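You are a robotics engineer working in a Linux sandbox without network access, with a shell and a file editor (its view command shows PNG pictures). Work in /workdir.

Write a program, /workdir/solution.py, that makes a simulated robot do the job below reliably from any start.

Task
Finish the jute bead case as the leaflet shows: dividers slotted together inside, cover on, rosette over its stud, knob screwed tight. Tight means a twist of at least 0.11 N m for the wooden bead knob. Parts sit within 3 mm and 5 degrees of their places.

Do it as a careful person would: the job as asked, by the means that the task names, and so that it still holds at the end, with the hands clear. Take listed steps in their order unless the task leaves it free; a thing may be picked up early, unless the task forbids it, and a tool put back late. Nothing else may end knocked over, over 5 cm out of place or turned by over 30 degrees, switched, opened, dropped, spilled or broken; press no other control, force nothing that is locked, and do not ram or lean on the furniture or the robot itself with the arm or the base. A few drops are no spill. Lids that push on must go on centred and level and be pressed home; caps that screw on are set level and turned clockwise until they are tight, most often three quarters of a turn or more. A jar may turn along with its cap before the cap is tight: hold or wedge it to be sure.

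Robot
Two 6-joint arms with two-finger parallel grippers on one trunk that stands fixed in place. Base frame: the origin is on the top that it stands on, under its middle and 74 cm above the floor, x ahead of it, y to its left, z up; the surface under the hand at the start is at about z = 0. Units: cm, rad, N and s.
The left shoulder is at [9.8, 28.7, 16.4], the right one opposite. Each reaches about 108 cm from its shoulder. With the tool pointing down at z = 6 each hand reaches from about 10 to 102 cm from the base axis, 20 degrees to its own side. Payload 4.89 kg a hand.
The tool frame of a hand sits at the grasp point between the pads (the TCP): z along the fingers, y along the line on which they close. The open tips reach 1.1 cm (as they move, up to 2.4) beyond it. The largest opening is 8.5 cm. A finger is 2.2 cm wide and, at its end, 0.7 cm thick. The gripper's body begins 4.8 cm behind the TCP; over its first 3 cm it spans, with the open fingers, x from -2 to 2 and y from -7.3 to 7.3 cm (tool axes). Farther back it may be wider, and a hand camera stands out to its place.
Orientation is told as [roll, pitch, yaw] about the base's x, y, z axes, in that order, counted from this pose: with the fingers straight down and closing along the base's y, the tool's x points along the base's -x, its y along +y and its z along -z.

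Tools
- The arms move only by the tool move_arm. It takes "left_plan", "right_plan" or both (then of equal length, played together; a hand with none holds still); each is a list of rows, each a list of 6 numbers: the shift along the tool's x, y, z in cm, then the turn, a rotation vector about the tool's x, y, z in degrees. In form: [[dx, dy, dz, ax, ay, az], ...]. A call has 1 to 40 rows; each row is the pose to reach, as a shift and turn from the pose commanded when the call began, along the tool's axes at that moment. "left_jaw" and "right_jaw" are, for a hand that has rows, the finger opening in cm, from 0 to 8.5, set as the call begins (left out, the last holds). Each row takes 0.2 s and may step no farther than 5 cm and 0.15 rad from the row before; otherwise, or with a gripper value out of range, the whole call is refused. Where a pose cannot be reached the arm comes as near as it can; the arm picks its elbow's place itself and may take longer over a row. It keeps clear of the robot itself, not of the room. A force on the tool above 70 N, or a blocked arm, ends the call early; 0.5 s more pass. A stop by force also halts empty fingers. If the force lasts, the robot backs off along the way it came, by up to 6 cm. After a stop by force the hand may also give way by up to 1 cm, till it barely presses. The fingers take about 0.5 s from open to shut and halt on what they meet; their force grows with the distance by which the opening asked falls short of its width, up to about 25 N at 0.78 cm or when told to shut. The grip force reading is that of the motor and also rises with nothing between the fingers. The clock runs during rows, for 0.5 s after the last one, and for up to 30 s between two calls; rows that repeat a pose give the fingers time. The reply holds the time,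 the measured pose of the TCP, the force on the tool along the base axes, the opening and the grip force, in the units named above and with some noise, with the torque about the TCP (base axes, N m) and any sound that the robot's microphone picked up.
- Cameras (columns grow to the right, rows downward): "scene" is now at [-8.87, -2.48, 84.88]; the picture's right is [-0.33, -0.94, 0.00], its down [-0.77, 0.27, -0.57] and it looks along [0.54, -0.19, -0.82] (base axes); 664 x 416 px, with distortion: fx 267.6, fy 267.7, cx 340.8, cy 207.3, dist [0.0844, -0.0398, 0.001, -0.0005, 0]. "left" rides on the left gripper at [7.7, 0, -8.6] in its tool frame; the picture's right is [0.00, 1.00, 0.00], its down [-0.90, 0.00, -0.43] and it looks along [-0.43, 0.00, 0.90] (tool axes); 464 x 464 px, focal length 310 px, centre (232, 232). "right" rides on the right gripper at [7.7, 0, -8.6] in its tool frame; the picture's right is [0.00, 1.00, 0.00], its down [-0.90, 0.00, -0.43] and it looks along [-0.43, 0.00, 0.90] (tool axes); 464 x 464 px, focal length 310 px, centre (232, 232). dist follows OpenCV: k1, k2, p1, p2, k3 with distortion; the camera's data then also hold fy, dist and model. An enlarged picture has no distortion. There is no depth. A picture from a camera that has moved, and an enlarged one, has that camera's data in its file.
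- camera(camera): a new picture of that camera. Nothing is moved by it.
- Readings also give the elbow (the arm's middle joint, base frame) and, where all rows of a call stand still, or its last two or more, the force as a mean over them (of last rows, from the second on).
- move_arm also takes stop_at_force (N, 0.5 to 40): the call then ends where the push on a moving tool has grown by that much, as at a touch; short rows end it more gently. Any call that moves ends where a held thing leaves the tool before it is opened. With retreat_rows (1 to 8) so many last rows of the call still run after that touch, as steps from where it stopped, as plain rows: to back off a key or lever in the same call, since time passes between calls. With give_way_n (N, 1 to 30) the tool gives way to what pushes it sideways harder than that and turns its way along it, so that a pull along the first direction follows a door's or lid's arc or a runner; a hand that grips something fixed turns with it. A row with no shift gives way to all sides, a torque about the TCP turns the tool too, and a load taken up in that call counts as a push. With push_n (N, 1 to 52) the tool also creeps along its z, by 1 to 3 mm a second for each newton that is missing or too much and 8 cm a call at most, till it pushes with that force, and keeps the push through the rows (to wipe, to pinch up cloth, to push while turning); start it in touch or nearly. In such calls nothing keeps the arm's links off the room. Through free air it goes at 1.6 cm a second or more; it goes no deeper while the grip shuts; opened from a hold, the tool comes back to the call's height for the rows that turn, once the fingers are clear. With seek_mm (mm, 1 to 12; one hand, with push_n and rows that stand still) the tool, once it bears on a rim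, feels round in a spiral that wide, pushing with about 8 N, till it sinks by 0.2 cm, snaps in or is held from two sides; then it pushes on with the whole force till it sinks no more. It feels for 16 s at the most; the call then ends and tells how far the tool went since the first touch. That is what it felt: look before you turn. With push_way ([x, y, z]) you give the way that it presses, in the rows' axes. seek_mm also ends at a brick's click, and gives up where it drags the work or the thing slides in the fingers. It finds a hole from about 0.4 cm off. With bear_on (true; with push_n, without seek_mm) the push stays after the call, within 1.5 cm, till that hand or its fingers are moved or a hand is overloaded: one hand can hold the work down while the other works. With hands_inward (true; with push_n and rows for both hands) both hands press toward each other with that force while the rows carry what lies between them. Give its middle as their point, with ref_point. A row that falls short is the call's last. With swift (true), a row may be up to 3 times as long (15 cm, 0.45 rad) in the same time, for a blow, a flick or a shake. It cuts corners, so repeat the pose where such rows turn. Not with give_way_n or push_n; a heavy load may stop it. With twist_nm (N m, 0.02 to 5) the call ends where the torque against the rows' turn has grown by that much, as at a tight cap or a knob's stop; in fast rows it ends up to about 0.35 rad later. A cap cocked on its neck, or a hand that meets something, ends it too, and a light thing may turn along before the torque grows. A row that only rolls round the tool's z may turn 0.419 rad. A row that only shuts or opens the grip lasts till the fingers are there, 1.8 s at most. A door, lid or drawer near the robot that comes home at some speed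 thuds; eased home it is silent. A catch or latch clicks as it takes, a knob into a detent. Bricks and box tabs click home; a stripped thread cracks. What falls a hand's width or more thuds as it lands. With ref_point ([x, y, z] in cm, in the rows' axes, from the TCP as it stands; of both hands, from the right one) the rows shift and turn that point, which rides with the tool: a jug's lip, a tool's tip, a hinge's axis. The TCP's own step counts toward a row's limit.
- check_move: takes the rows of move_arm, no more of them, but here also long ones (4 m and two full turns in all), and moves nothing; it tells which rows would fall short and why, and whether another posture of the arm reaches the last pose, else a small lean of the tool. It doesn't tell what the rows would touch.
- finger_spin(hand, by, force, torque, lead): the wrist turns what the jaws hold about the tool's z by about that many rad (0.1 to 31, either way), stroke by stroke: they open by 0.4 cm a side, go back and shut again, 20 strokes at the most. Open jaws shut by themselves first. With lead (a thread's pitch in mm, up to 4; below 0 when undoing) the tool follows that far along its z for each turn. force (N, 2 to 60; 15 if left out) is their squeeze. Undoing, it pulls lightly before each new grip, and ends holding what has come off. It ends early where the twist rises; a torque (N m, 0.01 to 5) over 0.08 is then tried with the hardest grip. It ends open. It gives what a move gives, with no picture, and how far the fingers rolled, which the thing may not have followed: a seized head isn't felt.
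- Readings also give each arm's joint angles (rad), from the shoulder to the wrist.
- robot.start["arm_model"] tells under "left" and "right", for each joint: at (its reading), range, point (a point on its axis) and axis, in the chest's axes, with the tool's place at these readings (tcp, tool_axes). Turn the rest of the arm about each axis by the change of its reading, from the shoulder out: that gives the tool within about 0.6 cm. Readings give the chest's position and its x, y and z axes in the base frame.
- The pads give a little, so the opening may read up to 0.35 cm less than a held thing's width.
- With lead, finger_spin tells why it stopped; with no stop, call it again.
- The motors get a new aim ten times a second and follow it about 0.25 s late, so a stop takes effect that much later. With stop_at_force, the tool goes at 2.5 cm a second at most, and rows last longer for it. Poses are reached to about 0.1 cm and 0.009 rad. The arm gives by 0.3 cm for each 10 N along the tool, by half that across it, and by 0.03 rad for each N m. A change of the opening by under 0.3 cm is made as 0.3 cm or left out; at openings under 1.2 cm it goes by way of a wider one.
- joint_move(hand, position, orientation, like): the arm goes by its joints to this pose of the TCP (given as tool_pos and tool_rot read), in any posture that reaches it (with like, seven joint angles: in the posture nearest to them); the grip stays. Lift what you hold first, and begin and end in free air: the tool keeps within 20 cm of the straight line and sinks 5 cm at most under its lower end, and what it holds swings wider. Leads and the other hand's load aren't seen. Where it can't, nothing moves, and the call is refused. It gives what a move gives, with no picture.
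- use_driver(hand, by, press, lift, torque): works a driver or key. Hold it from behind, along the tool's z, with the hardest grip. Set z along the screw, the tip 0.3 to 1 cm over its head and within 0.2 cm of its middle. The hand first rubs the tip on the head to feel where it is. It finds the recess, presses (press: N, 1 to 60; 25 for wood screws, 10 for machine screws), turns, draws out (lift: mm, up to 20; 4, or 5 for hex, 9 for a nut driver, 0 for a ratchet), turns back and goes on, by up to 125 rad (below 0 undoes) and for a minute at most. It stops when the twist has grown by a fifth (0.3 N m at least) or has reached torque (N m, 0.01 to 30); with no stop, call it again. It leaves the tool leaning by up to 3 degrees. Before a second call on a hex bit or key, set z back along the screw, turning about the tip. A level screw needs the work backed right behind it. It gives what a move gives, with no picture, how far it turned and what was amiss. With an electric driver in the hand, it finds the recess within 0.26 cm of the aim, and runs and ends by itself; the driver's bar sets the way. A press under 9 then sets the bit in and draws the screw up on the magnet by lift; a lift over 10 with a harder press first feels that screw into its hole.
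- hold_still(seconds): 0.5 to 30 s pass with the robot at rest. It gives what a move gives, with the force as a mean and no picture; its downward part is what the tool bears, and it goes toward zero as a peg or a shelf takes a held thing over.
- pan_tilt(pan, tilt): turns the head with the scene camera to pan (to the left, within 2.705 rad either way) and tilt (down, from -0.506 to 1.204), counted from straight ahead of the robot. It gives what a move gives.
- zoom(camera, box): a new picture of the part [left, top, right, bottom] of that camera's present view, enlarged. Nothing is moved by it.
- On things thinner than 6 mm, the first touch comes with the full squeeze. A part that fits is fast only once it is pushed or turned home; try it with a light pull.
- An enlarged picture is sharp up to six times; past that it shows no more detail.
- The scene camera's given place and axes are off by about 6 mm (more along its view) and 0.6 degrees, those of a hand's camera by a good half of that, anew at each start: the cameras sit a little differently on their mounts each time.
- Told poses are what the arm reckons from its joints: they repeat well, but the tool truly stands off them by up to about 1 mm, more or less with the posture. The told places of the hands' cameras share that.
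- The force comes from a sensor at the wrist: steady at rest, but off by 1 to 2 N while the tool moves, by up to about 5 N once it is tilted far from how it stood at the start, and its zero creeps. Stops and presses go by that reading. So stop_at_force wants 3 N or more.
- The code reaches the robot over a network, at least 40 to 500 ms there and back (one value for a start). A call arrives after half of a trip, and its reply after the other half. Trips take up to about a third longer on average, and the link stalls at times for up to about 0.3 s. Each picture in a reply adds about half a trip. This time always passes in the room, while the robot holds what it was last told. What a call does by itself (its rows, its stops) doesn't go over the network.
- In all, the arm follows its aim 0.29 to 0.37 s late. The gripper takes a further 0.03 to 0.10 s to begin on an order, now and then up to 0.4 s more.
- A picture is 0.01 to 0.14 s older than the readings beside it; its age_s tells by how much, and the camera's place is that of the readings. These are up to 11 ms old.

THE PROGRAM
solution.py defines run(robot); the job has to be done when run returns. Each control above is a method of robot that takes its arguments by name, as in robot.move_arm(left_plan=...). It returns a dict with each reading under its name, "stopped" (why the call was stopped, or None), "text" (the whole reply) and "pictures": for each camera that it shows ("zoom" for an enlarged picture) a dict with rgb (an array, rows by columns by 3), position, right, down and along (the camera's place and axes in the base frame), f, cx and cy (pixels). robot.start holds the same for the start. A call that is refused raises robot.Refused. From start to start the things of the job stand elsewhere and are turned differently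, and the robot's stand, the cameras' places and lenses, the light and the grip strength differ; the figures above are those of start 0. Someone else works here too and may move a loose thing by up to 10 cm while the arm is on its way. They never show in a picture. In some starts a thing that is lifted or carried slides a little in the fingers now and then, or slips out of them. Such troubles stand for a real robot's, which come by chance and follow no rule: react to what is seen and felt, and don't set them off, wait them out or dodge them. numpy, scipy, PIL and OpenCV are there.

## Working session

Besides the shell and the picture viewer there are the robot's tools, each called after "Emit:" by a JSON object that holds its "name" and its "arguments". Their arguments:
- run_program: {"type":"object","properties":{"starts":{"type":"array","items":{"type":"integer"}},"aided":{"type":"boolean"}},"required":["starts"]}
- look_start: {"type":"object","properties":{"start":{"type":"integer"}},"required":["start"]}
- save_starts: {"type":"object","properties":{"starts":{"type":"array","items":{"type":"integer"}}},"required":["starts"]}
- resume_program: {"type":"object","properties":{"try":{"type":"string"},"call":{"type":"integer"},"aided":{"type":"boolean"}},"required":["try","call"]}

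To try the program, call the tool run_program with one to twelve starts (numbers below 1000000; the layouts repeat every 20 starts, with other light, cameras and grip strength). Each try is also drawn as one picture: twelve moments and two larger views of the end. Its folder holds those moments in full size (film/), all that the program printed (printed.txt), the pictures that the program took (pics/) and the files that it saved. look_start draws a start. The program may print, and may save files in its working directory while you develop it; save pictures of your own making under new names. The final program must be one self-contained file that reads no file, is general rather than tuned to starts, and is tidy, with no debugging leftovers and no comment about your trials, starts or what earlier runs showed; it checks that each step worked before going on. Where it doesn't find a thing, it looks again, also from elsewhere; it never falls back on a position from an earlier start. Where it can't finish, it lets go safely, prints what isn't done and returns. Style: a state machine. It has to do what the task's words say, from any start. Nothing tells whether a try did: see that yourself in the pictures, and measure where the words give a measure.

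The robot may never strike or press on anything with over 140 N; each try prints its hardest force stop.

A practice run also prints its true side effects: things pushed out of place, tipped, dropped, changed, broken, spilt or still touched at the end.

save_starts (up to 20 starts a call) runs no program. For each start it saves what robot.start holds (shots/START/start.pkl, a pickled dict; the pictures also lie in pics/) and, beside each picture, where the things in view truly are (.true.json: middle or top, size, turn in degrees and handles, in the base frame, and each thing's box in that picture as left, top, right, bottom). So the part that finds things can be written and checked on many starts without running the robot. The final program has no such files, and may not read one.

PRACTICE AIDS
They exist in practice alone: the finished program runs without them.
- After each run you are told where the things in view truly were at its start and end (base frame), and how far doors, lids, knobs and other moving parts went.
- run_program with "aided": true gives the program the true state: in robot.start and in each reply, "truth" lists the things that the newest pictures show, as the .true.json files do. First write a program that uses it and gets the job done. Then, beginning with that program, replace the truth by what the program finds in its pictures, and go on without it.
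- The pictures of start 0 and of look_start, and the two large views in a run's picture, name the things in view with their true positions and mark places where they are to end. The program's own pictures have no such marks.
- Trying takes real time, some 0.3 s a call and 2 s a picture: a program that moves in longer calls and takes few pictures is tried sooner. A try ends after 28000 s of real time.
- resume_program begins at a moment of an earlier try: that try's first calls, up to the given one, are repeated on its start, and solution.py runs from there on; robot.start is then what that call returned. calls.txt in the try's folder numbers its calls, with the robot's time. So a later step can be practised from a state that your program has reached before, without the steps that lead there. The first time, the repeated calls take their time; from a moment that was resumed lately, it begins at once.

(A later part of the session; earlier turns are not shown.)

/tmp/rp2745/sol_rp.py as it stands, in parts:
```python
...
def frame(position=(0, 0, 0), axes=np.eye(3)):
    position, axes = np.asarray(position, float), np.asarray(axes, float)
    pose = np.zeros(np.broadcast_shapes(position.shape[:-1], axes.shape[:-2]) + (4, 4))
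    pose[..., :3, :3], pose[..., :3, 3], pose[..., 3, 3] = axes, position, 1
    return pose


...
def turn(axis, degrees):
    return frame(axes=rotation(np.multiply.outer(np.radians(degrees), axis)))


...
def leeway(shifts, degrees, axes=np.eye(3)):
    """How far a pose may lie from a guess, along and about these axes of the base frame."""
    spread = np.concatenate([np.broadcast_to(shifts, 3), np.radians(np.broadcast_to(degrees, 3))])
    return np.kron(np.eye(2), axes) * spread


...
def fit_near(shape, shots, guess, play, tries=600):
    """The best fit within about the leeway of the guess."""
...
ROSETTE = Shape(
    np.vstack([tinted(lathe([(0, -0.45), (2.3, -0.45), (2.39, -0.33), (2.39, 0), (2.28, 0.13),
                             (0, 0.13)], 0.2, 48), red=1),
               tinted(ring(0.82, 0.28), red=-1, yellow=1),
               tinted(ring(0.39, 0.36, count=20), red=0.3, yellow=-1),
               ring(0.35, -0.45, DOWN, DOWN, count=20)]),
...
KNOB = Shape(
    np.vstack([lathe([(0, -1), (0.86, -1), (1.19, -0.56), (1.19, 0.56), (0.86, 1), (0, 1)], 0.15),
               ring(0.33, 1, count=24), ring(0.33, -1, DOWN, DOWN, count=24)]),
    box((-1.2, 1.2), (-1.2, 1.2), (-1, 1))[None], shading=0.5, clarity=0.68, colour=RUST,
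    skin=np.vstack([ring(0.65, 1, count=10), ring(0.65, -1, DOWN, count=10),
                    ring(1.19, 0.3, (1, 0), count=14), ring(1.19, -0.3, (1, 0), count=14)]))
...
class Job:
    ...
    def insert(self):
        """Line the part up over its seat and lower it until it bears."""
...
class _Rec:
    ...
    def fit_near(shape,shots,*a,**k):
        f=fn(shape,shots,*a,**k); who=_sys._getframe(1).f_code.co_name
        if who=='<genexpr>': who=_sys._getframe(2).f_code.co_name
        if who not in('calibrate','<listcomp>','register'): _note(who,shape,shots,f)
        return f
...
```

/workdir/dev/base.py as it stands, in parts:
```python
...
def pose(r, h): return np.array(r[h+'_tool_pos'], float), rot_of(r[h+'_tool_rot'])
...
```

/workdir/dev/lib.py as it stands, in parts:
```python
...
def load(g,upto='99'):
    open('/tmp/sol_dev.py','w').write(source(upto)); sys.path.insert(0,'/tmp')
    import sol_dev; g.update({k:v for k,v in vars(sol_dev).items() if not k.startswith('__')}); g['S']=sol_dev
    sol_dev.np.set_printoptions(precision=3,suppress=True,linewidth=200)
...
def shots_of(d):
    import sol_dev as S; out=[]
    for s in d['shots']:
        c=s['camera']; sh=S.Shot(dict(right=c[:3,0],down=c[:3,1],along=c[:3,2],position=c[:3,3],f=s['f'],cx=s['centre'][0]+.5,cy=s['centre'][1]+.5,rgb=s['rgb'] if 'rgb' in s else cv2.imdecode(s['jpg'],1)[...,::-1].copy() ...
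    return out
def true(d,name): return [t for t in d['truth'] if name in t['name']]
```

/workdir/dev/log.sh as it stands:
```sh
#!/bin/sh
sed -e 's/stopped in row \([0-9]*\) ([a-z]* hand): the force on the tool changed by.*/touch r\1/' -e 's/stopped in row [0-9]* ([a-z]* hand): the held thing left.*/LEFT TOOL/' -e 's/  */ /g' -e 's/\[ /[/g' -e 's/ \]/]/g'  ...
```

```bash
cd /workdir && cat dev/src/20_vision.py
```

```text
# --------------------------------------------------------------------------------- vision

@dataclass(eq=False)
class Shape:
    """What can be seen of a thing, and the room that it takes.

    A row of edges holds a point, the edge's direction, the normals of the two faces that
    meet there, 1 where the edge shows only as part of the outline, and how the colour inside
    that outline differs from the one outside, if that is known.
    """
    edges: np.ndarray
    boxes: np.ndarray
    shading: float = 1.0  # how much a change of brightness counts beside a change of colour
    roughness: float = 0.04  # how closely a found edge has to lie to one of these
    clarity: float = 0.6  # the share of the edges that a good picture shows
    sides: tuple = ()  # the long straight edges, as (a frame with x along it, its length)
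    colour: tuple = ()  # its least and greatest hue in degrees, and its least saturation
    skin: np.ndarray = None  # points that have this colour, in rows like those of the edges

    def thinned(self, count):
        return replace(self, edges=self.edges[::max(1, len(self.edges) // count)])

    def landmarks(self, pose):
        """A few points spread evenly over the shape."""
        points = self.edges[:, :3]
        picked = [points[norm(points, axis=1).argmax()]]
        while len(picked) < 12:
            picked.append(points[norm(points[:, None] - picked, axis=-1).min(1).argmax()])
        return carry(pose, np.array(picked))

    @property
    def radius(self):
        return norm(self.edges[:, :3], axis=1).max()

    def showing(self, eyes):
        """Which edges face each of these eyes, given in the shape's own frame."""
        points, first, second = self.edges[:, :3], self.edges[:, 6:9], self.edges[:, 9:12]
        a = eyes @ first.T > np.sum(points * first, 1)
        b = eyes @ second.T > np.sum(points * second, 1)
        return np.where(self.edges[:, 12] > 0, a ^ b, a | b)


def edge_rows(points, direction, first, second, outline=False):
    columns = np.broadcast_arrays(points, direction, first, second)
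    return np.hstack([*columns, np.tile([outline, 0, 0, 0], (len(points), 1))])


def tinted(rows, bright=0, red=0, yellow=0):
    return np.hstack([rows[:, :13], np.tile([bright, red, yellow], (len(rows), 1))])


def line(a, b, first, second, spacing=0.5, outline=False):
    a, b = np.asarray(a, float), np.asarray(b, float)
    count = max(2, round(norm(b - a) / spacing))
    points = a + np.outer((np.arange(count) + 0.5) / count, b - a)
    return edge_rows(points, unit(b - a), first, second, outline)


def rectangle(length, width, z, corner, first=(0, 1), second=(0, 1), outline=False):
    """Four sides without their corners; the faces' normals are given as (outward, upward)."""
    rows = []
    for out, far, across in zip((X, -X, Y, -Y), (length, length, width, width),
                                (width, width, length, length)):
        middle, span = out * far / 2 + Z * z, np.cross(Z, out) * (across / 2 - corner)
        rows.append(line(middle - span, middle + span, out * first[0] + Z * first[1],
                         out * second[0] + Z * second[1], 0.7, outline))
    return np.vstack(rows)


def piping(length, width, z, radius):
    """The outlines of a round cord that runs along a rectangle."""
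    before, out, after = (turn(Z, np.arange(-45, 226, 30) + d)[:, :2, 0] for d in (-15, 0, 15))
    return np.vstack([rectangle(length + 2 * x, width + 2 * x, z + up, 0.6, a, b, True)
                      for (x, up), a, b in zip(radius * out, before, after)])


def ring(radius, z, first=(0, 1), second=(0, 1), outline=False, count=32):
    """A circle round the z axis, with the faces' normals given as for a rectangle."""
    out = turn(Z, np.arange(count) * 360 / count)[:, :3, 0]
    return edge_rows(out * radius + Z * z, np.cross(Z, out), out * first[0] + Z * first[1],
                     out * second[0] + Z * second[1], outline)


def lathe(profile, spacing=0.2, count=32):
    """The outline of a turned body, whose profile runs from the bottom to the top."""
    profile = np.array(profile, float)
    normals = unit(np.diff(profile, axis=0)[:, ::-1] * (1, -1))
    rows = [ring(*corner, before, after, True, count)
            for corner, before, after in zip(profile[1:], normals, normals[1:]) if corner[0]]
    for low, high, normal in zip(profile, profile[1:], normals):
        if abs(normal[1]) < 0.95:
            for angle in np.arange(count) * 360 / count:
                before, out, after = turn(Z, angle + np.arange(-1, 2) * 180 / count)[:, :3, 0]
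                rows.append(line(out * low[0] + Z * low[1], out * high[0] + Z * high[1],
                                 before * normal[0] + Z * normal[1],
                                 after * normal[0] + Z * normal[1], spacing, True))
    return np.vstack(rows)


class EdgeMap:
    """A picture's edges, with the nearest one for every pixel and direction."""
    BINS = 12

    def __init__(self, colours, shading):
        image = cv2.GaussianBlur(colours * np.float32([shading, 1, 1]), (0, 0), 1.0)
        gx, gy = cv2.Sobel(image, -1, 1, 0) / 8, cv2.Sobel(image, -1, 0, 1) / 8
        xx, xy, yy = (gx * gx).sum(2), (gx * gy).sum(2), (gy * gy).sum(2)
        angle = np.arctan2(2 * xy, xx - yy) / 2
        strength = np.sqrt((xx + yy + np.hypot(xx - yy, 2 * xy)) / 2)
        floor = np.clip(2.5 * np.percentile(strength, 25), 0.006, 0.03)
        dx, dy = (np.int16(np.minimum(strength / floor, 100) * 100 * f(angle))
                  for f in (np.cos, np.sin))
        v, u = np.nonzero(cv2.Canny(dx, dy, 100, 220, L2gradient=True))
        self.angle = angle[v, u]
        across = np.stack([np.cos(self.angle), np.sin(self.angle)], 1)
        pixels = np.stack([u, v], 1)
        a, b, c = (sample(strength, pixels + k * across) for k in (-1, 0, 1))
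        peak = np.clip((a - c) / np.minimum(2 * (a - 2 * b + c), -1e-9), -0.7, 0.7)
        self.points = np.vstack([pixels + across * peak[:, None], [1e4, 1e4]])
        self.weight = np.append(b / (b + 1.5 * floor), 0)
        slopes = np.stack([gx[v, u], gy[v, u]], -1) / np.float32([shading, 1, 1])[:, None]
        self.slopes = np.concatenate([slopes, np.zeros((1, 3, 2))])
        self.nearest = np.empty((self.BINS,) + angle.shape, np.int32)
        self.clutter = np.empty((self.BINS,) + angle.shape, np.float32)
        self.pixels, self.bins = (v, u), []
        for k in range(self.BINS):
            chosen = np.flatnonzero(np.abs(np.cos(self.angle - k * np.pi / self.BINS)) > 0.955)
            empty = np.ones(angle.shape, np.uint8)
            empty[v[chosen], u[chosen]] = 0
            _, labels = cv2.distanceTransformWithLabels(empty, cv2.DIST_L2, 5,
                                                        labelType=cv2.DIST_LABEL_PIXEL)
            self.nearest[k] = np.append(-1, chosen)[labels]
            self.clutter[k] = cv2.blur(np.float32(1 - empty), (21, 21))
            self.bins.append(chosen)

    def segments(self, shortest=20):
        """The ends of the straight runs of edges."""
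        found = [np.zeros((0, 2, 2))]
        for k, chosen in enumerate(self.bins):
            where = tuple(index[chosen] for index in self.pixels)
            mask = np.zeros(self.nearest.shape[1:], np.uint8)
            mask[where] = 1
            labels = cv2.connectedComponents(cv2.dilate(mask, np.ones((2, 2), np.uint8)))[1][where]
            for label in np.flatnonzero(np.bincount(labels) >= shortest):
                points = self.points[chosen[labels == label]]
                middle = points.mean(0)
                along, across = np.linalg.eigh(np.cov(points.T))[1].T[::-1]
                reach = (points - middle) @ along
                bearing = np.arctan2(across[1], across[0]) - k * np.pi / self.BINS
                if np.std((points - middle) @ across) < 2 and abs(np.cos(bearing)) > 0.985:
                    found.append([middle + np.outer([reach.min(), reach.max()], along)])
        return np.concatenate(found)


def sample(image, pixels):
    """The image's values at these fractional pixels."""
    return map_coordinates(image, pixels.T[::-1], order=1, mode="nearest")


class Shot:
    """A picture with its camera's pose."""

    def __init__(self, picture, mount=np.eye(4), cast=0.0, screens=np.zeros((0, 4, 4))):
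        axes = np.stack([picture[name] for name in ("right", "down", "along")], 1)
        self.told = frame(picture["position"], Rotation.from_matrix(axes).as_matrix())
        self.camera = self.told @ mount
        self.f, self.centre = picture["f"], np.array([picture["cx"], picture["cy"]]) - 0.5
        self.rgb = np.asarray(picture["rgb"])
        self.size = np.array(self.rgb.shape[1::-1])
        red, green, blue = np.log(self.rgb.astype(np.float32) + 24).transpose(2, 0, 1)
        self.colours = np.dstack([(red + green + blue) / 3, 2 * (red - green),
                                  (red + green) / 2 - blue]) - np.float32(cast)
        self.screens, self.maps = screens, {}
        self.squeeze = np.eye(4)  # how a hand deforms the part that is looked for
        self.depth = np.full(self.size[::-1] // 2 + 1, np.inf)

    @property
    def eye(self):
        return self.camera[:3, 3]

    def edge_map(self, shading):
        if shading not in self.maps:
            self.maps[shading] = EdgeMap(self.colours, shading)
        return self.maps[shading]

    def unlike(self, colour):
        """Which pixels are plainly not of this colour."""
        if colour not in self.maps:
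            _, red, yellow = cv2.GaussianBlur(self.colours, (0, 0), 1.5).transpose(2, 0, 1)
            hue, (low, high, least) = np.degrees(np.arctan2(yellow, red)), colour
            alike = (low < hue) & (hue < high) & (np.hypot(red, yellow) > least)
            self.maps[colour] = ~alike & (30 < self.rgb.max(2)) & (self.rgb.max(2) < 235)
        return self.maps[colour]

    def stains(self, shape, poses):
        """For each pose: how many points of the skin show in a wrong colour, and how many show."""
        poses = self.squeeze @ poses
        points = carry(poses, shape.skin[:, :3])
        normals = shape.skin[:, 6:9] @ np.swapaxes(poses[:, :3, :3], 1, 2)
        showing = (np.sum(unit(self.eye - points) * normals, -1) > 0.3) & self.sees(points)
        u, v = np.rint(self.project(points)[0] * showing[..., None]).astype(int).T
        return (self.unlike(shape.colour)[v, u].T & showing).sum(1), showing.sum(1)

    def project(self, points):
        local = (points - self.eye) @ self.camera[:3, :3]
        depth = np.maximum(local[..., 2], 1e-3)
        return local[..., :2] / depth[..., None] * self.f + self.centre, depth

    def rays(self, pixels):
        flat = (pixels - self.centre) / self.f
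        return np.concatenate([flat, np.ones_like(flat[..., :1])], -1) @ self.camera[:3, :3].T

    def expect(self, boxes):
        """Note how far each line of sight runs before it meets a known thing or an arm."""
        height, width = self.depth.shape
        rays = self.rays(2.0 * np.dstack(np.meshgrid(np.arange(width), np.arange(height))))
        depth = np.full((height, width), 500, np.float32)
        for solid in np.concatenate([boxes, self.screens]):
            pixels, ahead = self.project(carry(solid, CUBE))
            if ahead.max() < 0.5:
                continue
            if ahead.min() < 0.5:
                pixels = np.array([(0, 0), self.size])
            low = np.clip(pixels.min(0) / 2, 0, (width, height)).astype(int)
            high = np.clip(pixels.max(0) / 2 + 2, 0, (width, height)).astype(int)
            part = np.s_[low[1]:high[1], low[0]:high[0]]
            depth[part] = np.minimum(depth[part], ray_depth(self.eye, rays[part], solid))
        self.depth = cv2.erode(depth, np.ones((3, 3), np.uint8))
        return self

    def sees(self, points):
        pixels, depth = self.project(points)
        inside = ((pixels > 2) & (pixels < self.size - 3)).all(-1)
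        u, v = np.moveaxis(np.where(inside[..., None], pixels / 2 + 0.5, 0).astype(int), -1, 0)
        return inside & (depth < self.depth[v, u] + 0.5)

    def match(self, shape, poses, blur):
        """Pair the edges that would show at each pose with the nearest ones in the picture.

        Gives, for each pair: the pose's index, the edge's point, the direction across it,
        the gap that way in cm, how well it is matched, and how well it would be by chance.
        """
        poses = self.squeeze @ poses
        n, s = np.nonzero(shape.showing((inv(poses) @ self.camera[:, 3])[:, :3]))
        axes = poses[n, :3, :3]
        points = np.einsum("kij,kj->ki", axes, shape.edges[s, :3]) + poses[n, :3, 3]
        seen = self.sees(points)
        n, points, axes, rows = n[seen], points[seen], axes[seen], shape.edges[s[seen]]
        direction = unit(np.einsum("kij,kj->ki", axes, rows[:, 3:6]))
        across = np.cross(unit(points - self.eye), direction)
        length = norm(across, axis=1)
        across = unit(across)
        pixels, depth = self.project(points)
        normal = unit(across @ self.camera[:3, :2])
        edges = self.edge_map(shape.shading)
        k = np.rint(np.arctan2(normal[:, 1], normal[:, 0]) / np.pi * edges.BINS).astype(int)
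        where = (k % edges.BINS, *np.rint(pixels.T[::-1]).astype(int))
        nearest = edges.nearest[where]
        offset = edges.points[nearest] - pixels
        gap = np.sum(offset * normal, 1)
        slack = np.maximum(blur * self.f / depth, 0.8)
        miss = gap ** 2 + np.maximum(np.sum(offset ** 2, 1) - gap ** 2 - 1, 0) / 4
        quality = edges.weight[nearest] / (1 + miss / slack ** 2 / 2) ** 2
        if rows[:, 13:].any():
            outward = np.where(rows[:, 12:13] > 0, rows[:, 6:9] + rows[:, 9:12],
                               np.cross(rows[:, 3:6], rows[:, 6:9]))
            outward = np.einsum("kij,kj,ki->k", axes, outward, across)
            change = np.einsum("kc,kcd,kd->k", rows[:, 13:], edges.slopes[nearest], normal)
            quality[outward * change > 0] = 0
        chance = 0.7 * (1 - np.exp(-2 * slack * edges.clutter[where]))
        return (n, carry(inv(self.squeeze), points), across @ self.squeeze[:3, :3],
                gap * depth / self.f, quality * length, chance * length, length)


@dataclass
class Fit:
    pose: np.ndarray
    score: float
    found: np.ndarray  # edge points, in each shot
    expected: np.ndarray
    stained: float  # the share of the skin that has a wrong colour
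    information: np.ndarray
    clarity: float

    @property
    def support(self):
        """The share of the edges that are found; about 1 where the pose is the true one."""
        return self.found.sum() / max(self.expected.sum(), 15) / self.clarity

    @property
    def seen(self):
        """Enough of the edges are found, and neither a shot nor the colour speaks against it."""
        return (self.support > 0.62 and self.stained < 0.4
                and np.all(self.found + 3 > 0.45 * self.clarity * self.expected))


def evidence(shape, shots, poses, blur):
    """For each shot and pose: the score, the edges found and expected, and the stains."""
    totals = np.zeros((5, len(shots), len(poses)))
    for (i, shot), start in itertools.product(enumerate(shots), range(0, len(poses), 1000)):
        some = np.s_[start:start + 1000]
        n, *_, quality, chance, length = shot.match(shape, poses[some], blur)
        for total, value in zip(totals, (quality - chance / 2 - 0.15 * length, quality, length)):
            total[i] += np.bincount(n + start, value, len(poses))
        if shape.colour:
            totals[3:, i, some] = shot.stains(shape, poses[some])
    totals[0] -= 0.7 * totals[3]
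    return totals


def scores(shape, shots, poses, blur):
    return evidence(shape, shots, poses, blur)[0].sum(0)


def leeway(shifts, degrees, axes=np.eye(3)):
    """How far a pose may lie from a guess, along and about these axes of the base frame."""
    spread = np.concatenate([np.broadcast_to(shifts, 3), np.radians(np.broadcast_to(degrees, 3))])
    return np.kron(np.eye(2), axes) * spread


def nudged(poses, steps):
    """The poses shifted, and turned about their own origins, along the base frame's axes."""
    return frame(poses[..., :3, 3] + steps[..., :3], rotation(steps[..., 3:]) @ poses[..., :3, :3])


def difference(poses, others):
    """The steps that nudge the poses onto the others."""
    return to_step(frame(others[..., :3, 3] - poses[..., :3, 3],
                         others[..., :3, :3] @ np.swapaxes(poses[..., :3, :3], -1, -2)))


def settle(shape, shots, poses, anchors, play, blur):
    """One Gauss-Newton step for each pose, tied to its anchor by the leeway."""
    stiffness = np.zeros((len(poses), 6, 6))
    pull = np.zeros((len(poses), 6))
    for shot in shots:
        n, points, across, gap, quality, _, _ = shot.match(shape, poses, blur)
        rows = np.hstack([across, np.cross(points - poses[n, :3, 3], across)])
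        weighted = rows * (quality / (2 * blur + 0.05) ** 2)[:, None]
        limits = np.searchsorted(n, range(len(poses) + 1))
        for i, (low, high) in enumerate(zip(limits, limits[1:])):
            stiffness[i] += weighted[low:high].T @ rows[low:high]
            pull[i] += weighted[low:high].T @ gap[low:high]
    prior = inv(play @ play.T)
    pull += difference(poses, anchors) @ prior
    return nudged(poses, np.linalg.solve(stiffness + prior, pull[..., None])[..., 0]), stiffness


def best_fits(shape, shots, seeds, play, blur, keep=40, anchor=None):
    """Fit the shape from the most promising seeds; the best fit comes first."""
    if not len(seeds):
        return []
    poses = seeds[np.argsort(-scores(shape, shots, seeds, blur))[:keep]]
    anchors = poses if anchor is None else anchor
    for blur in np.repeat(np.geomspace(blur, shape.roughness, 4), 3):
        poses, stiffness = settle(shape, shots, poses, anchors, play, blur)
    score, found, expected, stains, skin = evidence(shape, shots, poses, shape.roughness)
    fits = map(Fit, poses, score.sum(0), found.T, expected.T, stains.sum(0) / (skin.sum(0) + 4),
               stiffness, itertools.repeat(shape.clarity))
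    return sorted(fits, key=lambda fit: -fit.score)


def scatter(poses, play, count):
    """Poses strewn about the given ones, most of them close by."""
    steps = np.random.default_rng(0).normal(size=(count, 6)) * np.linspace(0, 1.2, count)[:, None]
    return nudged(np.reshape(poses, (-1, 1, 4, 4)), steps @ play.T).reshape(-1, 4, 4)


def fit_near(shape, shots, guess, play, tries=600):
    """The best fit within about the leeway of the guess."""
    blur = np.clip(0.2 * norm(play[:3], 2), 0.07, 0.25)
    best = best_fits(shape, shots, scatter(guess, play, tries), play, blur, 24, guess)[0]
    for trust in (0.003, 0.02):
        doubt = np.linalg.cholesky(inv(trust * best.information + inv(play @ play.T)))
        again = best_fits(shape, shots, scatter(best.pose, doubt, tries // 2), play, 0.07, 16, guess)
        best = max(best, again[0], key=lambda fit: fit.score)
    return best
```

View /workdir/pics/a.png

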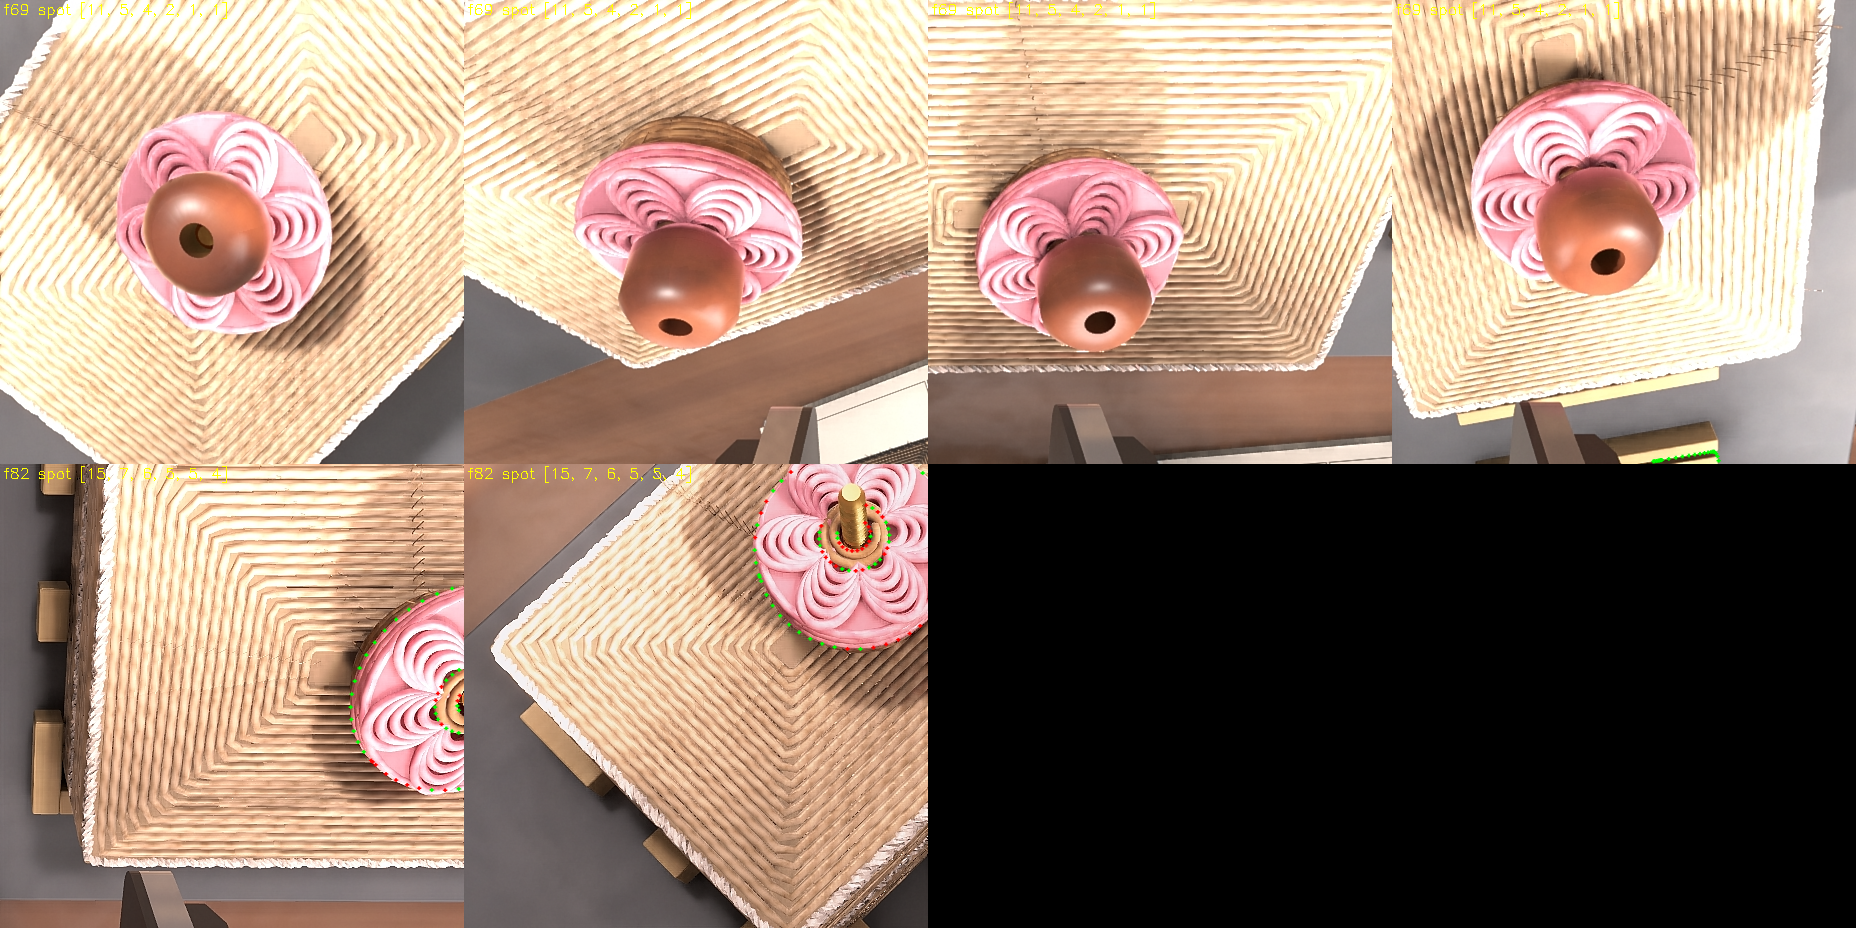

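```bash
cd /workdir && cat dev/src/60_search.py; cat dev/lib.py; ls dev
```

```text
# --------------------------------------------------------------------- looking for things

def level_poses(xs, ys, z, yaws):
    x, y, yaw = combos(xs, ys, yaws)
    return shift(x, y, z) @ turn(Z, yaw)


def varied(poses, radius, grain):
    """The indices of the poses that differ from all earlier ones by about the grain."""
    keys = np.hstack([poses[:, :3, 3], radius / 2 * poses[:, :3, 2]]) / grain
    return np.sort(np.unique(np.rint(keys), axis=0, return_index=True)[1])


def most_likely(shape, shots, seeds, blur, count=400):
    """The seeds that a quick look with a few of the shape's edges favours."""
    return seeds[np.argsort(-scores(shape.thinned(50), shots, seeds, blur))[:count]]


def variants(shape, poses):
    """Poses that are easily mistaken for these: close by, turned over, or slid along."""
    flipped = np.concatenate([poses, poses @ turn(X, 180)])
    found = [scatter(poses, leeway(0.2, 5), 100), flipped]
    if shape.sides:
        found.append((flipped[:, None] @ shift(np.arange(-7, 7, 0.25))).reshape(-1, 4, 4))
    return np.concatenate(found)


def resting_fits(cell, part, shots, seeds):
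    """The distinct fits of a part that lies among the known things; the best comes first."""
    shape = part.kind.shape
    seeds = most_likely(shape, shots, seeds[cell.may_rest(part, seeds, 0.5)], 0.25, 3000)
    seeds = seeds[varied(seeds, shape.radius, 0.4)[:600]]
    fits = best_fits(shape, shots, seeds, leeway(0.6, 15), 0.25, 60)
    for polish in (True, False):
        poses = np.reshape([fit.pose for fit in fits], (-1, 4, 4))
        possible = cell.may_rest(part, poses, 0.3)
        fits, poses = list(itertools.compress(fits, possible)), poses[possible]
        fits = [fits[index] for index in varied(poses, shape.radius, 1.5)[:6]]
        if polish:
            for fit in list(fits):
                fits += best_fits(shape, shots, variants(shape, fit.pose[None]), leeway(0.4, 10),
                                  0.1, 8)
            fits.sort(key=lambda fit: -fit.score)
    return fits


def register(shot, shape, pose):
    """Correct the camera's pose by a thing whose pose is known; gives that thing's fit."""
    fit = fit_near(shape, [shot], pose, leeway(0.15, 0.1), 200)
    if fit.seen and fit.expected[0] > 20:
        shot.camera = pose @ inv(fit.pose) @ shot.camera
    return fit


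def best_level(shape, shots, seeds, blur):
    """The best fits of a thing that stands level, from a grid of seeds."""
    play = leeway((2 * blur, 2 * blur, 0.05), (0.1, 0.1, 4))
    return best_fits(shape, shots, most_likely(shape, shots, seeds, blur), play, blur)


def mounted(shots, mount):
    for shot in shots:
        shot.camera = shot.told @ mount
    return shots


def reconcile(views, board):
    """The camera's mount and the board's pose that agree best with these views of the case."""
    guess = frame((*board[:2, 3], 0), board[:3, :3])
    spread = np.array([0.5] * 3 + [0.008] * 3 + [2, 2, 0.03, 0.001, 0.001, 0.1])

    def poses(x):
        return from_step(x[:6]), nudged(guess, x[6:])

    def misfit(x):
        mount, board = poses(x)
        return np.concatenate([root @ difference(told @ mount @ seen, board)
                               for told, seen, root in views] + [x / spread])

    return poses(least_squares(misfit, np.zeros(12)).x)


def calibrate(shots, board):
    """The camera's true place on its mount, and the board's pose, from views of the case.

    The rim's edges are easily mistaken for each other, so at first any view may be left out.
    """
    mount = np.eye(4)
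    for play, tries, count in ((leeway(0.8, (1, 1, 2)), 2000, 3), (leeway(0.1, 0.3), 600, 4)):
        fits = [(shot, fit_near(CASE, [shot], board, play, tries)) for shot in mounted(shots, mount)]
        views = [(shot.told, inv(shot.camera) @ fit.pose, np.linalg.cholesky(fit.information).T)
                 for shot, fit in fits if fit.support > 0.75 and fit.expected[0] > 50]
        if len(views) < 3:
            raise Setback("the case was not seen well enough to calibrate a camera")
        choices = itertools.combinations(views, min(count, len(views)))
        mount, board = max((reconcile(some, board) for some in choices),
                           key=lambda it: scores(CASE, mounted(shots, it[0]), it[1][None], 0.07))
    return mount, board


def colour_cast(shots, board):
    """How far a camera's colours are off, going by the grey board beside the case."""
    points = carry(board, rectangle(26, 18, BOARD_TOP, 0)[:, :3])
    pixels = [(shot, shot.project(points[shot.sees(points)])[0].astype(int)) for shot in shots]
    greys = np.vstack([shot.colours[at[:, 1], at[:, 0]] for shot, at in pixels])
    return np.median(greys, 0) * (0, 1, 1)


def red_spots(shot, shape, count=4):
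    """Where lines of sight to things of this size and reddish colour meet the surface behind."""
    height, width = shot.depth.shape
    radius = shape.boxes[0, 0, 0]
    redness = cv2.GaussianBlur(shot.colours[..., 1] - 0.3 * shot.unlike(shape.colour), (0, 0), 2)
    u, v = 2 * np.float32(np.meshgrid(np.arange(width), np.arange(height)))
    size = np.float32(radius * shot.f / shot.depth)

    def around(scale):
        return np.sort([cv2.remap(redness, u + size * float(scale * np.cos(a)),
                                  v + size * float(scale * np.sin(a)), cv2.INTER_LINEAR,
                                  borderMode=cv2.BORDER_REPLICATE)
                        for a in np.arange(10) * np.pi / 5], 0)

    contrast = cv2.GaussianBlur(around(0.6)[2:].mean(0) - around(1.6)[-3], (0, 0), 1.5)
    points = shot.eye + shot.rays(np.dstack([u, v])) * shot.depth[..., None]
    contrast[(points[..., 2] > 11) | (shot.depth > 100)] = 0
    spots = []
    for _ in range(count):
        at = np.unravel_index(contrast.argmax(), contrast.shape)
        if contrast[at] > 0.06:
            spots.append(points[at])
        contrast[np.hypot(u - u[at], v - v[at]) < 2 * size[at]] = 0
    return spots


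def round_poses(shape, shots):
    """Poses of a red round part at the spots in the shots, with its axis any way."""
    rng, seeds, radius = np.random.default_rng(0), [NO_BOXES], shape.boxes[0, 0, 0]
    for shot in shots:
        for point in red_spots(shot, shape):
            back = unit(shot.eye - point)
            centres = (point + np.outer(rng.uniform(0.2, 2.0, 900) / max(back[2], 0.5), back)
                       + rng.normal(size=(900, 3)) * 0.12 * radius)
            axes = unit(rng.normal(size=(900, 3)) * (1, 1, radius ** 2 / 1.4))
            seeds.append(frame(centres, rotation(swing(Z, axes))))
    return np.concatenate(seeds)


def straight_edges(shots, shading):
    """The ends of straight edges in space, from the segments that pairs of shots share."""
    runs = [(shot.eye, shot.rays(shot.edge_map(shading).segments())) for shot in shots]
    found = [np.zeros((0, 2, 3))]
    for (eye, rays), (other_eye, other_rays) in itertools.combinations(runs, 2):
        i, j = np.indices((len(rays), len(other_rays))).reshape(2, -1)
        eyes, pairs = np.array([eye, other_eye]), np.stack([rays[i], other_rays[j]], 1)
        planes = unit(np.cross(pairs[:, ::-1, 0], pairs[:, ::-1, 1]))
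        slant = np.einsum("nsek,nsk->nse", pairs, planes)
        depth = np.sum((eyes[::-1] - eyes) * planes, -1)[..., None] / (slant + 1e-12)
        ends = (eyes[:, None] + depth[..., None] * pairs).reshape(-1, 4, 3)
        along = np.cross(planes[:, 0], planes[:, 1])
        reach = np.einsum("nek,nk->ne", ends, unit(along))
        spans = np.sort(reach.reshape(-1, 2, 2))
        shared = spans[..., 1].min(1) - spans[..., 0].max(1)
        good = ((norm(along, axis=1) > 0.15) & (shared > 2) & (shared > 0.3 * np.ptp(reach, axis=1))
                & (depth > 5).all((1, 2)) & (np.abs(ends[..., 2] - 6) < 6.6).all(1))
        outer = np.stack([reach.argmin(1), reach.argmax(1)], 1)
        found.append(np.take_along_axis(ends, outer[..., None], 1)[good])
    return np.concatenate(found)


def flat_poses(shape, shots, count=250):
    """Poses that lay a side of the shape along one of the straight edges that the shots show."""
    ends = straight_edges(shots, shape.shading)
    if not len(ends):
        return NO_BOXES
    lengths = norm(ends[:, 1] - ends[:, 0], axis=1)
    lines = frame(ends.mean(1), rotation(swing(X, unit(ends[:, 1] - ends[:, 0]))))
    rod = Shape(line(-1.5 * X, 1.5 * X, Z, -Z, 0.3), NO_BOXES, shape.shading)
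    merit = scores(rod, shots, lines, 0.1) * lengths ** 0.3 * (lengths < 2.2 * shape.radius)
    best = np.argsort(-merit)[:count]
    seeds = []
    for (side, length), end in itertools.product(shape.sides, (-0.5, 0, 0.5)):
        placed = lines[best] @ shift(end * (length - lengths[best]))
        seeds.append(placed[:, None] @ turn(X, np.arange(0, 360, 9)) @ inv(side))
    return np.reshape(seeds, (-1, 4, 4))
import sys,glob,pickle,time,types
sys.path.insert(0,'/workdir/dev')
def source(upto='99'):
    return ''.join(open(f).read() for f in sorted(glob.glob('/workdir/dev/src/*.py')) if f.split('/')[-1][:2]<=upto)
def load(g,upto='99'):
    open('/tmp/sol_dev.py','w').write(source(upto)); sys.path.insert(0,'/tmp')
    import sol_dev; g.update({k:v for k,v in vars(sol_dev).items() if not k.startswith('__')}); g['S']=sol_dev
    sol_dev.np.set_printoptions(precision=3,suppress=True,linewidth=200)
import numpy as np, cv2
def overlay(shot,items,edges=None,scale=1):
    im=cv2.resize(shot.rgb,None,fx=scale,fy=scale,interpolation=cv2.INTER_CUBIC)
    if edges is not None:
        e=shot.edge_map(edges)
        for (u,v),w in zip(e.points[:-1],e.weight): im[min(int((v+.5)*scale),im.shape[0]-1),min(int((u+.5)*scale),im.shape[1]-1)]=(0,int(255*w),255)
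    for shape,pose in items:
        n,p,a,g,q,c,l=shot.match(shape,pose[None],0.04)
        for (u,v),qq in zip((shot.project(p@shot.squeeze[:3,:3].T+shot.squeeze[:3,3])[0]+.5)*scale-.5,q/np.maximum(l,1e-6)): cv2.circle(im,(int(u*16),int(v*16)),22,(0,255,0) if qq>.3 else (255,0,0),-1,cv2.LINE_AA,4)
    return im
def save(ims,out,cols=4,size=None):
    if size: ims=[cv2.resize(i,(size,size*i.shape[0]//i.shape[1]),interpolation=cv2.INTER_AREA) for i in ims]
    h=max(i.shape[0] for i in ims); w=max(i.shape[1] for i in ims)
    S=np.zeros((h*((len(ims)+cols-1)//cols),w*min(cols,len(ims)),3),np.uint8)
    for k,i in enumerate(ims): S[(k//cols)*h:(k//cols)*h+i.shape[0],(k%cols)*w:(k%cols)*w+i.shape[1]]=i
    cv2.imwrite(out,S[...,::-1])
def sub(f,a,b):
    f=glob.glob(f'/workdir/dev/src/{f}*')[0] if f.isdigit() else f
    s=open(f).read(); assert s.count(a)==1,(f,a,s.count(a)); open(f,'w').write(s.replace(a,b))
def between(f,a,b,new):
    f=glob.glob(f'/workdir/dev/src/{f}*')[0] if f.isdigit() else f
    s=open(f).read(); i=s.index(a); j=s.index(b,i) if b else len(s); open(f,'w').write(s[:i]+new+s[j:])
def shots_of(d):
    import sol_dev as S; out=[]
    for s in d['shots']:
        c=s['camera']; sh=S.Shot(dict(right=c[:3,0],down=c[:3,1],along=c[:3,2],position=c[:3,3],f=s['f'],cx=s['centre'][0]+.5,cy=s['centre'][1]+.5,rgb=s['rgb'] if 'rgb' in s else cv2.imdecode(s['jpg'],1)[...,::-1].copy()),cast=s.get('cast',0),screens=s['screens']); sh.depth=np.float32(s['depth']); sh.squeeze=s.get('squeeze',np.eye(4)); out.append(sh)
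    return out
def true(d,name): return [t for t in d['truth'] if name in t['name']]
base.py
build.sh
c1.py
c2.py
c3.py
cal1.py
cal2.py
cal3.py
cal_grab.py
cv1.py
d1.py
d2.py
d3.py
d4.py
d5.py
d6.py
ex1.py
ex10.py
ex2.py
ex3.py
ex4.py
ex5.py
ex6.py
ex7.py
ex8.py
ex9.py
f1.py
f2.py
g1.py
g2.py
geo.py
grab.py
jumps.py
k1.py
k2.py
k3.py
k4.py
lib.py
log.sh
mount1.pkl
mounts.pkl
moves.py
r1.py
r2.py
r3.py
replay.py
rest.py
resume.py
sb.sh
sheet.py
snap.py
sq.py
src
t1.py
t2.py
tr.py
v1.py
v2.py
v3.py
v4.py
wrap.py
```

```bash
cd /workdir && cat dev/grab.py; ls -la /tmp/*.pkl data 2>/dev/null | head -20; for s in 42 43 44 50 53; do echo == $s; W=165 dev/log.sh runs/034_start$s | grep -B4 -A2 -E 'Setback: the (knob|cover|short divider stuck)'; done
```

```text
"""grab.py RUN...: save the shots of all fits to data/RUN.pkl (pictures by file name)"""
import sys,os; sys.path.insert(0,'/workdir/dev')
import replay,pickle,numpy as np,cv2
os.makedirs('/workdir/data',exist_ok=True)
for run in sys.argv[1:]:
    D={}; J=[]
    def onfit(i,tag,shape,shots,f):
        import sol_rp as m
        j=J[-1]; h=j.holder
        D[i]=dict(tag=tag,name=m._name(shape),shots=[dict(jpg=cv2.imencode('.jpg',s.rgb[...,::-1],[1,97,cv2.IMWRITE_JPEG_SAMPLING_FACTOR,cv2.IMWRITE_JPEG_SAMPLING_FACTOR_444])[1],camera=s.camera,f=s.f,centre=s.centre,screens=s.screens,depth=s.depth.astype(np.float16),squeeze=s.squeeze,cast=np.log(s.rgb[0,0]+24.)@np.array([[1/3,2,.5],[1/3,-2,.5],[1/3,0,-1]])-s.colours[0,0]) for s in shots],pose=f.pose if f else None,support=f.support if f else 0,truth=m._REC.truth,tool=h and h.tool,width=h and h.width,grip=h and h.grip,board=j.cell.board,leaflet=j.cell.leaflet,poses=[p.pose for p in j.cell.parts],part=j.part and j.cell.parts.index(j.part))
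    replay.replay(run,onstate=lambda j,n:J.append(j),onfit=onfit)
    pickle.dump(D,open('/workdir/data/'+os.path.basename(run.rstrip('/'))+'.pkl','wb'))
-rw-r--r-- 1 agent agent     9722 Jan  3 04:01 /tmp/rest_rack0.pkl
-rw-r--r-- 1 agent agent     9722 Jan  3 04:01 /tmp/rest_rack1.pkl
-rw-r--r-- 1 agent agent     9722 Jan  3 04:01 /tmp/rest_rack2.pkl
-rw-r--r-- 1 agent agent     9722 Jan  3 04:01 /tmp/rest_rack4.pkl
-rw-r--r-- 1 agent agent     9722 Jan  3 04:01 /tmp/rest_way0.pkl
-rw-r--r-- 1 agent agent     9722 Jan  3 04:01 /tmp/rest_way1.pkl
-rw-r--r-- 1 agent agent     9722 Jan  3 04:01 /tmp/rest_way2.pkl
-rw-r--r-- 1 agent agent     9722 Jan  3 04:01 /tmp/rest_way4.pkl
-rw-r--r-- 1 agent agent 11294447 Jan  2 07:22 /tmp/ros.pkl
-rw-r--r-- 1 agent agent  6507159 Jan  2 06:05 /tmp/s1.pkl
-rw-r--r-- 1 agent agent  6507253 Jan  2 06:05 /tmp/s9.pkl

data:
total 432916
drwxr-xr-x 2 agent agent     4096 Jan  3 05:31 .
drwxr-xr-x 8 agent agent     4096 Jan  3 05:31 ..
-rw-r--r-- 1 agent agent 19068966 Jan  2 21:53 018_start0.pkl
-rw-r--r-- 1 agent agent 16889670 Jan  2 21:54 018_start2.pkl
-rw-r--r-- 1 agent agent 20956806 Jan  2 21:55 018_start3.pkl
-rw-r--r-- 1 agent agent 16128346 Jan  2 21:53 020_start2.pkl
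== 42
[insert]  #255 right [31.92, -5.88, 12.21] F [0.6, -1.0, 1.0] w 2.4 touch r10
 #256 right [31.92, -5.85, 11.55] F [0.1, -0.9, 1.4] w 2.4 stopped in row 2 (right hand): it sank and bears again, or is held from two sides; the commanded pose is n
[release] [check]  #260 f62 check knob x2 sup 0.68 st 0.05 [35 24]/[59 67] sc 28 [32.59 -4.56 10.38] tilt 1.6 yaw -119.6 ERR [-0.11 0.04 -0.02] T 180 yaw 114
 #260 f63 check knob x2 sup 0.69 st 0.05 [14 46]/[59 67] UNSEEN sc 28 [32.68 -4.6 10.39] tilt 0.3 yaw -119.6 ERR [-0.02 -0. -0.01] T 180 yaw 114
Setback: the knob is not seen in its place
[find]  #266 f64 spot [39, 3] knob x2 sup 0.81 st 0.05 [33 39]/[66 65] sc 39 [32.66 -4.59 10.4] tilt 2.3 yaw -0.4 ERR [-0.04 0.01 -0.] T 180 yaw 114
[screw]  #272 finger_spin right [32.34, -4.5, 11.89] F [0.1, 0.3, -0.3] w 3.52 fingers rolled: 17.628 | strokes: 7
== 43
 #273 f67 review knob x2 sup 0.61 st 0.03 [22 27]/[59 59] UNSEEN sc 26 [32.51 0.49 9.77] tilt 0.1 yaw -39.0 ERR [0.11 -0.01 -0.03] T 0 yaw -60
 #279 f68 spot [23, 23, 13, 0, -2, -2] knob x2 sup 0.61 st 0.03 [12 38]/[59 62] UNSEEN sc 23 [32.28 0.5 9.75] tilt 0.6 yaw -39.3 ERR [-0.12 0. -0.05] T 0 yaw -60
 #282 f69 spot [39, 17, 5, 5, -5, -8] knob x3 sup 0.66 st 0.04 [9 37 35]/[59 61 59] UNSEEN sc 39 [32.29 0.56 9.83] tilt 1.1 yaw -38.8 ERR [-0.11 0.06 0.03] T 0 yaw -
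 #285 f70 spot [60, 21, 3, 0, -4, -7] knob x4 sup 0.71 st 0.06 [10 35 29 45]/[59 61 59 67] UNSEEN sc 60 [32.29 0.54 9.8] tilt 1.4 yaw -40.8 ERR [-0.11 0.04 -0.] T 0 
Setback: the knob has left its place
[find]  #289 f71 spot [30, 21, 14, 5, 0, -5] knob x2 sup 0.74 st 0.09 [49 14]/[67 59] UNSEEN sc 31 [32.28 0.49 9.82] tilt 1.8 yaw -38.4 ERR [-0.12 -0.01 0.02] T 0 ya
 #292 f72 spot [49, 22, 10, 8, 3, 1] knob x3 sup 0.75 st 0.08 [49 11 36]/[67 59 61] UNSEEN sc 49 [32.3 0.54 9.78] tilt 1.0 yaw -39.2 ERR [-0.1 0.04 -0.02] T 0 yaw -6
== 44
[reach] [close]  #132 f29 close short x1 sup 1.21 st 0.00 [26]/[31] sc 20 [27.53 35.48 2.86] tilt 0.5 yaw -179.9 ERR [0.03 -0.02 0.06] T 0 yaw 0
[carry_over] [align]  #141 f31 measure short x2 sup 0.82 st 0.00 [15 27]/[26 48] sc 28 [27.42 5.46 8.66] tilt 0.4 yaw -178.9 ERR [-0.08 -0.04 -0.04] T 0 yaw 1
 #141 f32 measure short x2 sup 0.85 st 0.00 [16 29]/[26 49] sc 30 [27.41 5.45 8.67] tilt 0.6 yaw -178.8 ERR [-0.09 -0.05 -0.03] T 0 yaw 1
[insert]  #143 left [27.76, 5.5, 8.73] F [-1.0, 1.4, -0.9] w 0.26 touch r12
Setback: the short divider stuck 2.6 cm over its seat
[carry_over] [align]  #151 f34 measure short x2 sup 0.91 st 0.00 [19 41]/[26 67] sc 41 [27.58 5.44 8.91] tilt 0.7 yaw 179.7 ERR [-0.02 -0.06 0.01] T 1 yaw 0
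 #151 f35 measure short x2 sup 0.93 st 0.00 [19 42]/[26 67] sc 42 [27.57 5.43 8.91] tilt 0.6 yaw 179.5 ERR [-0.03 -0.07 0.01] T 1 yaw 0
== 50
 #276 f66 measure knob x2 sup 0.91 st 0.02 [42 31]/[62 56] sc 43 [34.14 -8.46 12.16] tilt 0.5 yaw -150.0 ERR [-0.06 -0.06 0.06] T 1 yaw -16
[insert]  #278 right [32.53, -9.51, 12.2] F [0.0, -0.4, -0.2] w 2.37 touch r12
[release] [check]  #282 f67 check knob x2 sup 0.74 st 0.03 [48 14]/[64 59] UNSEEN sc 33 [32.58 -9.58 10.39] tilt 0.3 yaw -150.0 ERR [-0.02 -0.08 -0.01] T 0 yaw -15
 #282 f68 check knob x2 sup 0.74 st 0.03 [47 14]/[64 59] UNSEEN sc 33 [32.57 -9.59 10.39] tilt 0.3 yaw -150.0 ERR [-0.03 -0.09 -0.01] T 0 yaw -15
Setback: the knob is not seen in its place
[find]  #288 f69 spot [42, 8, 6, 6, 1, -2] knob x2 sup 0.88 st 0.03 [33 39]/[59 62] sc 43 [32.45 -9.56 10.41] tilt 1.7 yaw -154.4 ERR [-0.15 -0.06 0.01] T 0 yaw -15
[screw]  #294 finger_spin right [32.56, -9.57, 12.04] F [-0.4, -0.3, -1.1] w 3.55 fingers rolled: 17.802 | strokes: 7
== 53
 #460 f80 measure cover x2 sup 0.93 st 0.00 [107 40]/[166 128] sc 66 [32.48 -4.49 9.85] tilt 0.2 yaw -89.5 ERR [-0.12 0.01 0.05] T 1 yaw -90
[insert]  #462 right [32.55, -4.57, 9.31] F [-1.4, -0.9, 0.5] w 3.24 touch r10
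[release] [check]  #466 f81 check cover x2 sup 0.78 st 0.00 [50 113]/[181 204] sc 58 [32.52 -4.55 7.77] tilt 0.2 yaw -89.5 ERR [-0.08 0.05 0.07] T 0 yaw -90
 #466 f82 check cover x2 sup 0.80 st 0.00 [98 74]/[193 204] sc 64 [32.73 -4.65 7.82] tilt 1.2 yaw -89.5 ERR [0.13 -0.05 0.12] T 0 yaw -90
Setback: the cover is not seen in its place
[find]  #472 f83 spot [111, 37] cover x2 sup 0.93 st 0.00 [129 99]/[248 204] sc 112 [32.52 -4.57 7.72] tilt 1.1 yaw -89.5 ERR [-0.08 0.03 0.02] T 0 yaw -90
The cover is seen 0.7 mm and 1.1 degrees from its place.
```

```bash
cd /workdir && sed -i 's/camera=s.camera,f=s.f/camera=s.camera,camera0=min((s.told@a.mount for a in j.cell.arms),key=lambda c:np.linalg.norm(c[:3,:3]-s.camera[:3,:3])),f=s.f/; s/poses=\[p.pose for p in j.cell.parts\]/poses=[p.pose for p in j.cell.parts],done=[p.done for p in j.cell.parts]/' dev/grab.py && ls data | tr '\n' ' ' && (export OMP_NUM_THREADS=1; ls -d runs/034_* | xargs -P2 -n1 python3 dev/grab.py > /tmp/grab.log 2>&1; echo done >> /tmp/grab.log); cat /tmp/grab.log
```

```text
018_start0.pkl 018_start2.pkl 018_start3.pkl 020_start2.pkl 020_start4.pkl 020_start5.pkl 020_start6.pkl 021_start10.pkl 021_start11.pkl 021_start2.pkl 021_start4.pkl 021_start5.pkl 021_start6.pkl 022_start12.pkl 022_start13.pkl 022_start16.pkl 022_start17.pkl 022_start18.pkl 022_start19.pkl cov7.pkl 
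Still running in the background as job /tmp/bash_jobs.1000/a10ea08bd338 (pid 2843).
```

```bash
cd /workdir && cat /tmp/grab.log; cat > dev/ev.py <<'E'
"""cases(name): recorded fits of a part whose true place is known"""
import sys,glob,pickle,os; sys.path.insert(0,'/workdir/dev')
import lib; lib.load(globals())
def cases(name):
    f=f'/tmp/cases_{name}.pkl'
    if not os.path.exists(f):
        out=[]
        for p in sorted(glob.glob('/workdir/data/0[3-9]*.pkl')):
            last=None
            for i,d in pickle.load(open(p,'rb')).items():
                T=lib.true(d,name)
                if d['name']!=name or d['pose'] is None or not T: continue
                key=[s['jpg'].size for s in d['shots']]
                if key==last: continue
                last=key; d['id']=p.split('start')[1][:-4]+':%d'%i; t=T[0]; d['centre']=np.array(t['centre'])
                if name=='cover': d['centre']=d['centre']-1.6*Z
                if norm(d['pose'][:3,3]-d['centre'])>0.4:
                    if t['tilt']>3: continue
                    d['pose']=frame(d['centre'])@turn(Z,t['yaw'])
                d['top']=d['centre'][2]>5.5 and d['tag']!='measure'
                out.append(d)
        pickle.dump(out,open(f,'wb'))
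    return pickle.load(open(f,'rb'))
def shots(d,raw=False):
    s=lib.shots_of(d)
    if raw:
        for a,b in zip(s,d['shots']): a.camera=b['camera0']
    return s
def report(tag,rows):
    sup=np.array([f.support for d,f in rows]); least=np.array([((f.found+3)/np.maximum(f.expected,1)).min()/f.clarity for d,f in rows])
    err=np.array([norm(f.pose[:3,3]-d['centre']) for d,f in rows]); sc=np.array([f.score/f.expected.sum() for d,f in rows])
    q=lambda a:np.percentile(a,[0,5,25,50]).round(2)
    print(f'{tag:28s} n{len(rows)} unseen {sum(not f.seen for d,f in rows)} sup',q(sup),'least',q(least),'sc',q(sc),'err',np.percentile(err,[50,90,100]).round(2),flush=True)
E
cat > /tmp/t.py <<'E'
import sys; sys.path.insert(0,'/workdir/dev')
from ev import *
for name,shape in (('knob',KNOB),('rosette',ROSETTE)):
    C=[d for d in cases(name) if d['top']]
    for raw in (0,1):
        rows=[(d,fit_near(shape,shots(d,raw),d['pose'],leeway(0.2,3),300)) for d in C]
        report(f'{name} raw{raw}',[r for r in rows if r[1].expected.min()>25])
E
time python3 /tmp/t.py
```

```text
setbacks 1 | The bead case is finished.
setbacks 1 | The bead case is finished.
setbacks 1 | The bead case is finished.
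setbacks 2 | The bead case is finished.
setbacks 3 | The bead case is finished.
setbacks 0 | The bead case is finished.
setbacks 3 | The bead case is finished.
setbacks 1 | The bead case is finished.
setbacks 1 | The bead case is finished.
setbacks 0 | The bead case is finished.
setbacks 2 | The bead case is finished.
setbacks 8 | The bead case is finished.
done
knob raw0                    n56 unseen 8 sup [0.62 0.66 0.73 0.83] least [0.29 0.35 0.62 0.82] sc [0.2  0.21 0.28 0.35] err [0.1  0.14 0.17]
knob raw1                    n56 unseen 0 sup [0.63 0.69 0.8  0.87] least [0.57 0.66 0.79 0.88] sc [0.2  0.25 0.32 0.36] err [0.1  0.13 0.16]
rosette raw0                 n36 unseen 3 sup [0.54 0.61 0.72 0.82] least [0.45 0.56 0.72 0.83] sc [-0.    0.07  0.1   0.17] err [0.12 0.18 0.21]
rosette raw1                 n36 unseen 4 sup [0.54 0.58 0.69 0.77] least [0.47 0.5  0.6  0.8 ] sc [0.   0.05 0.09 0.14] err [0.09 0.16 0.3 ]
real	1m21.815s
user	1m43.491s
sys	0m3.318s
```

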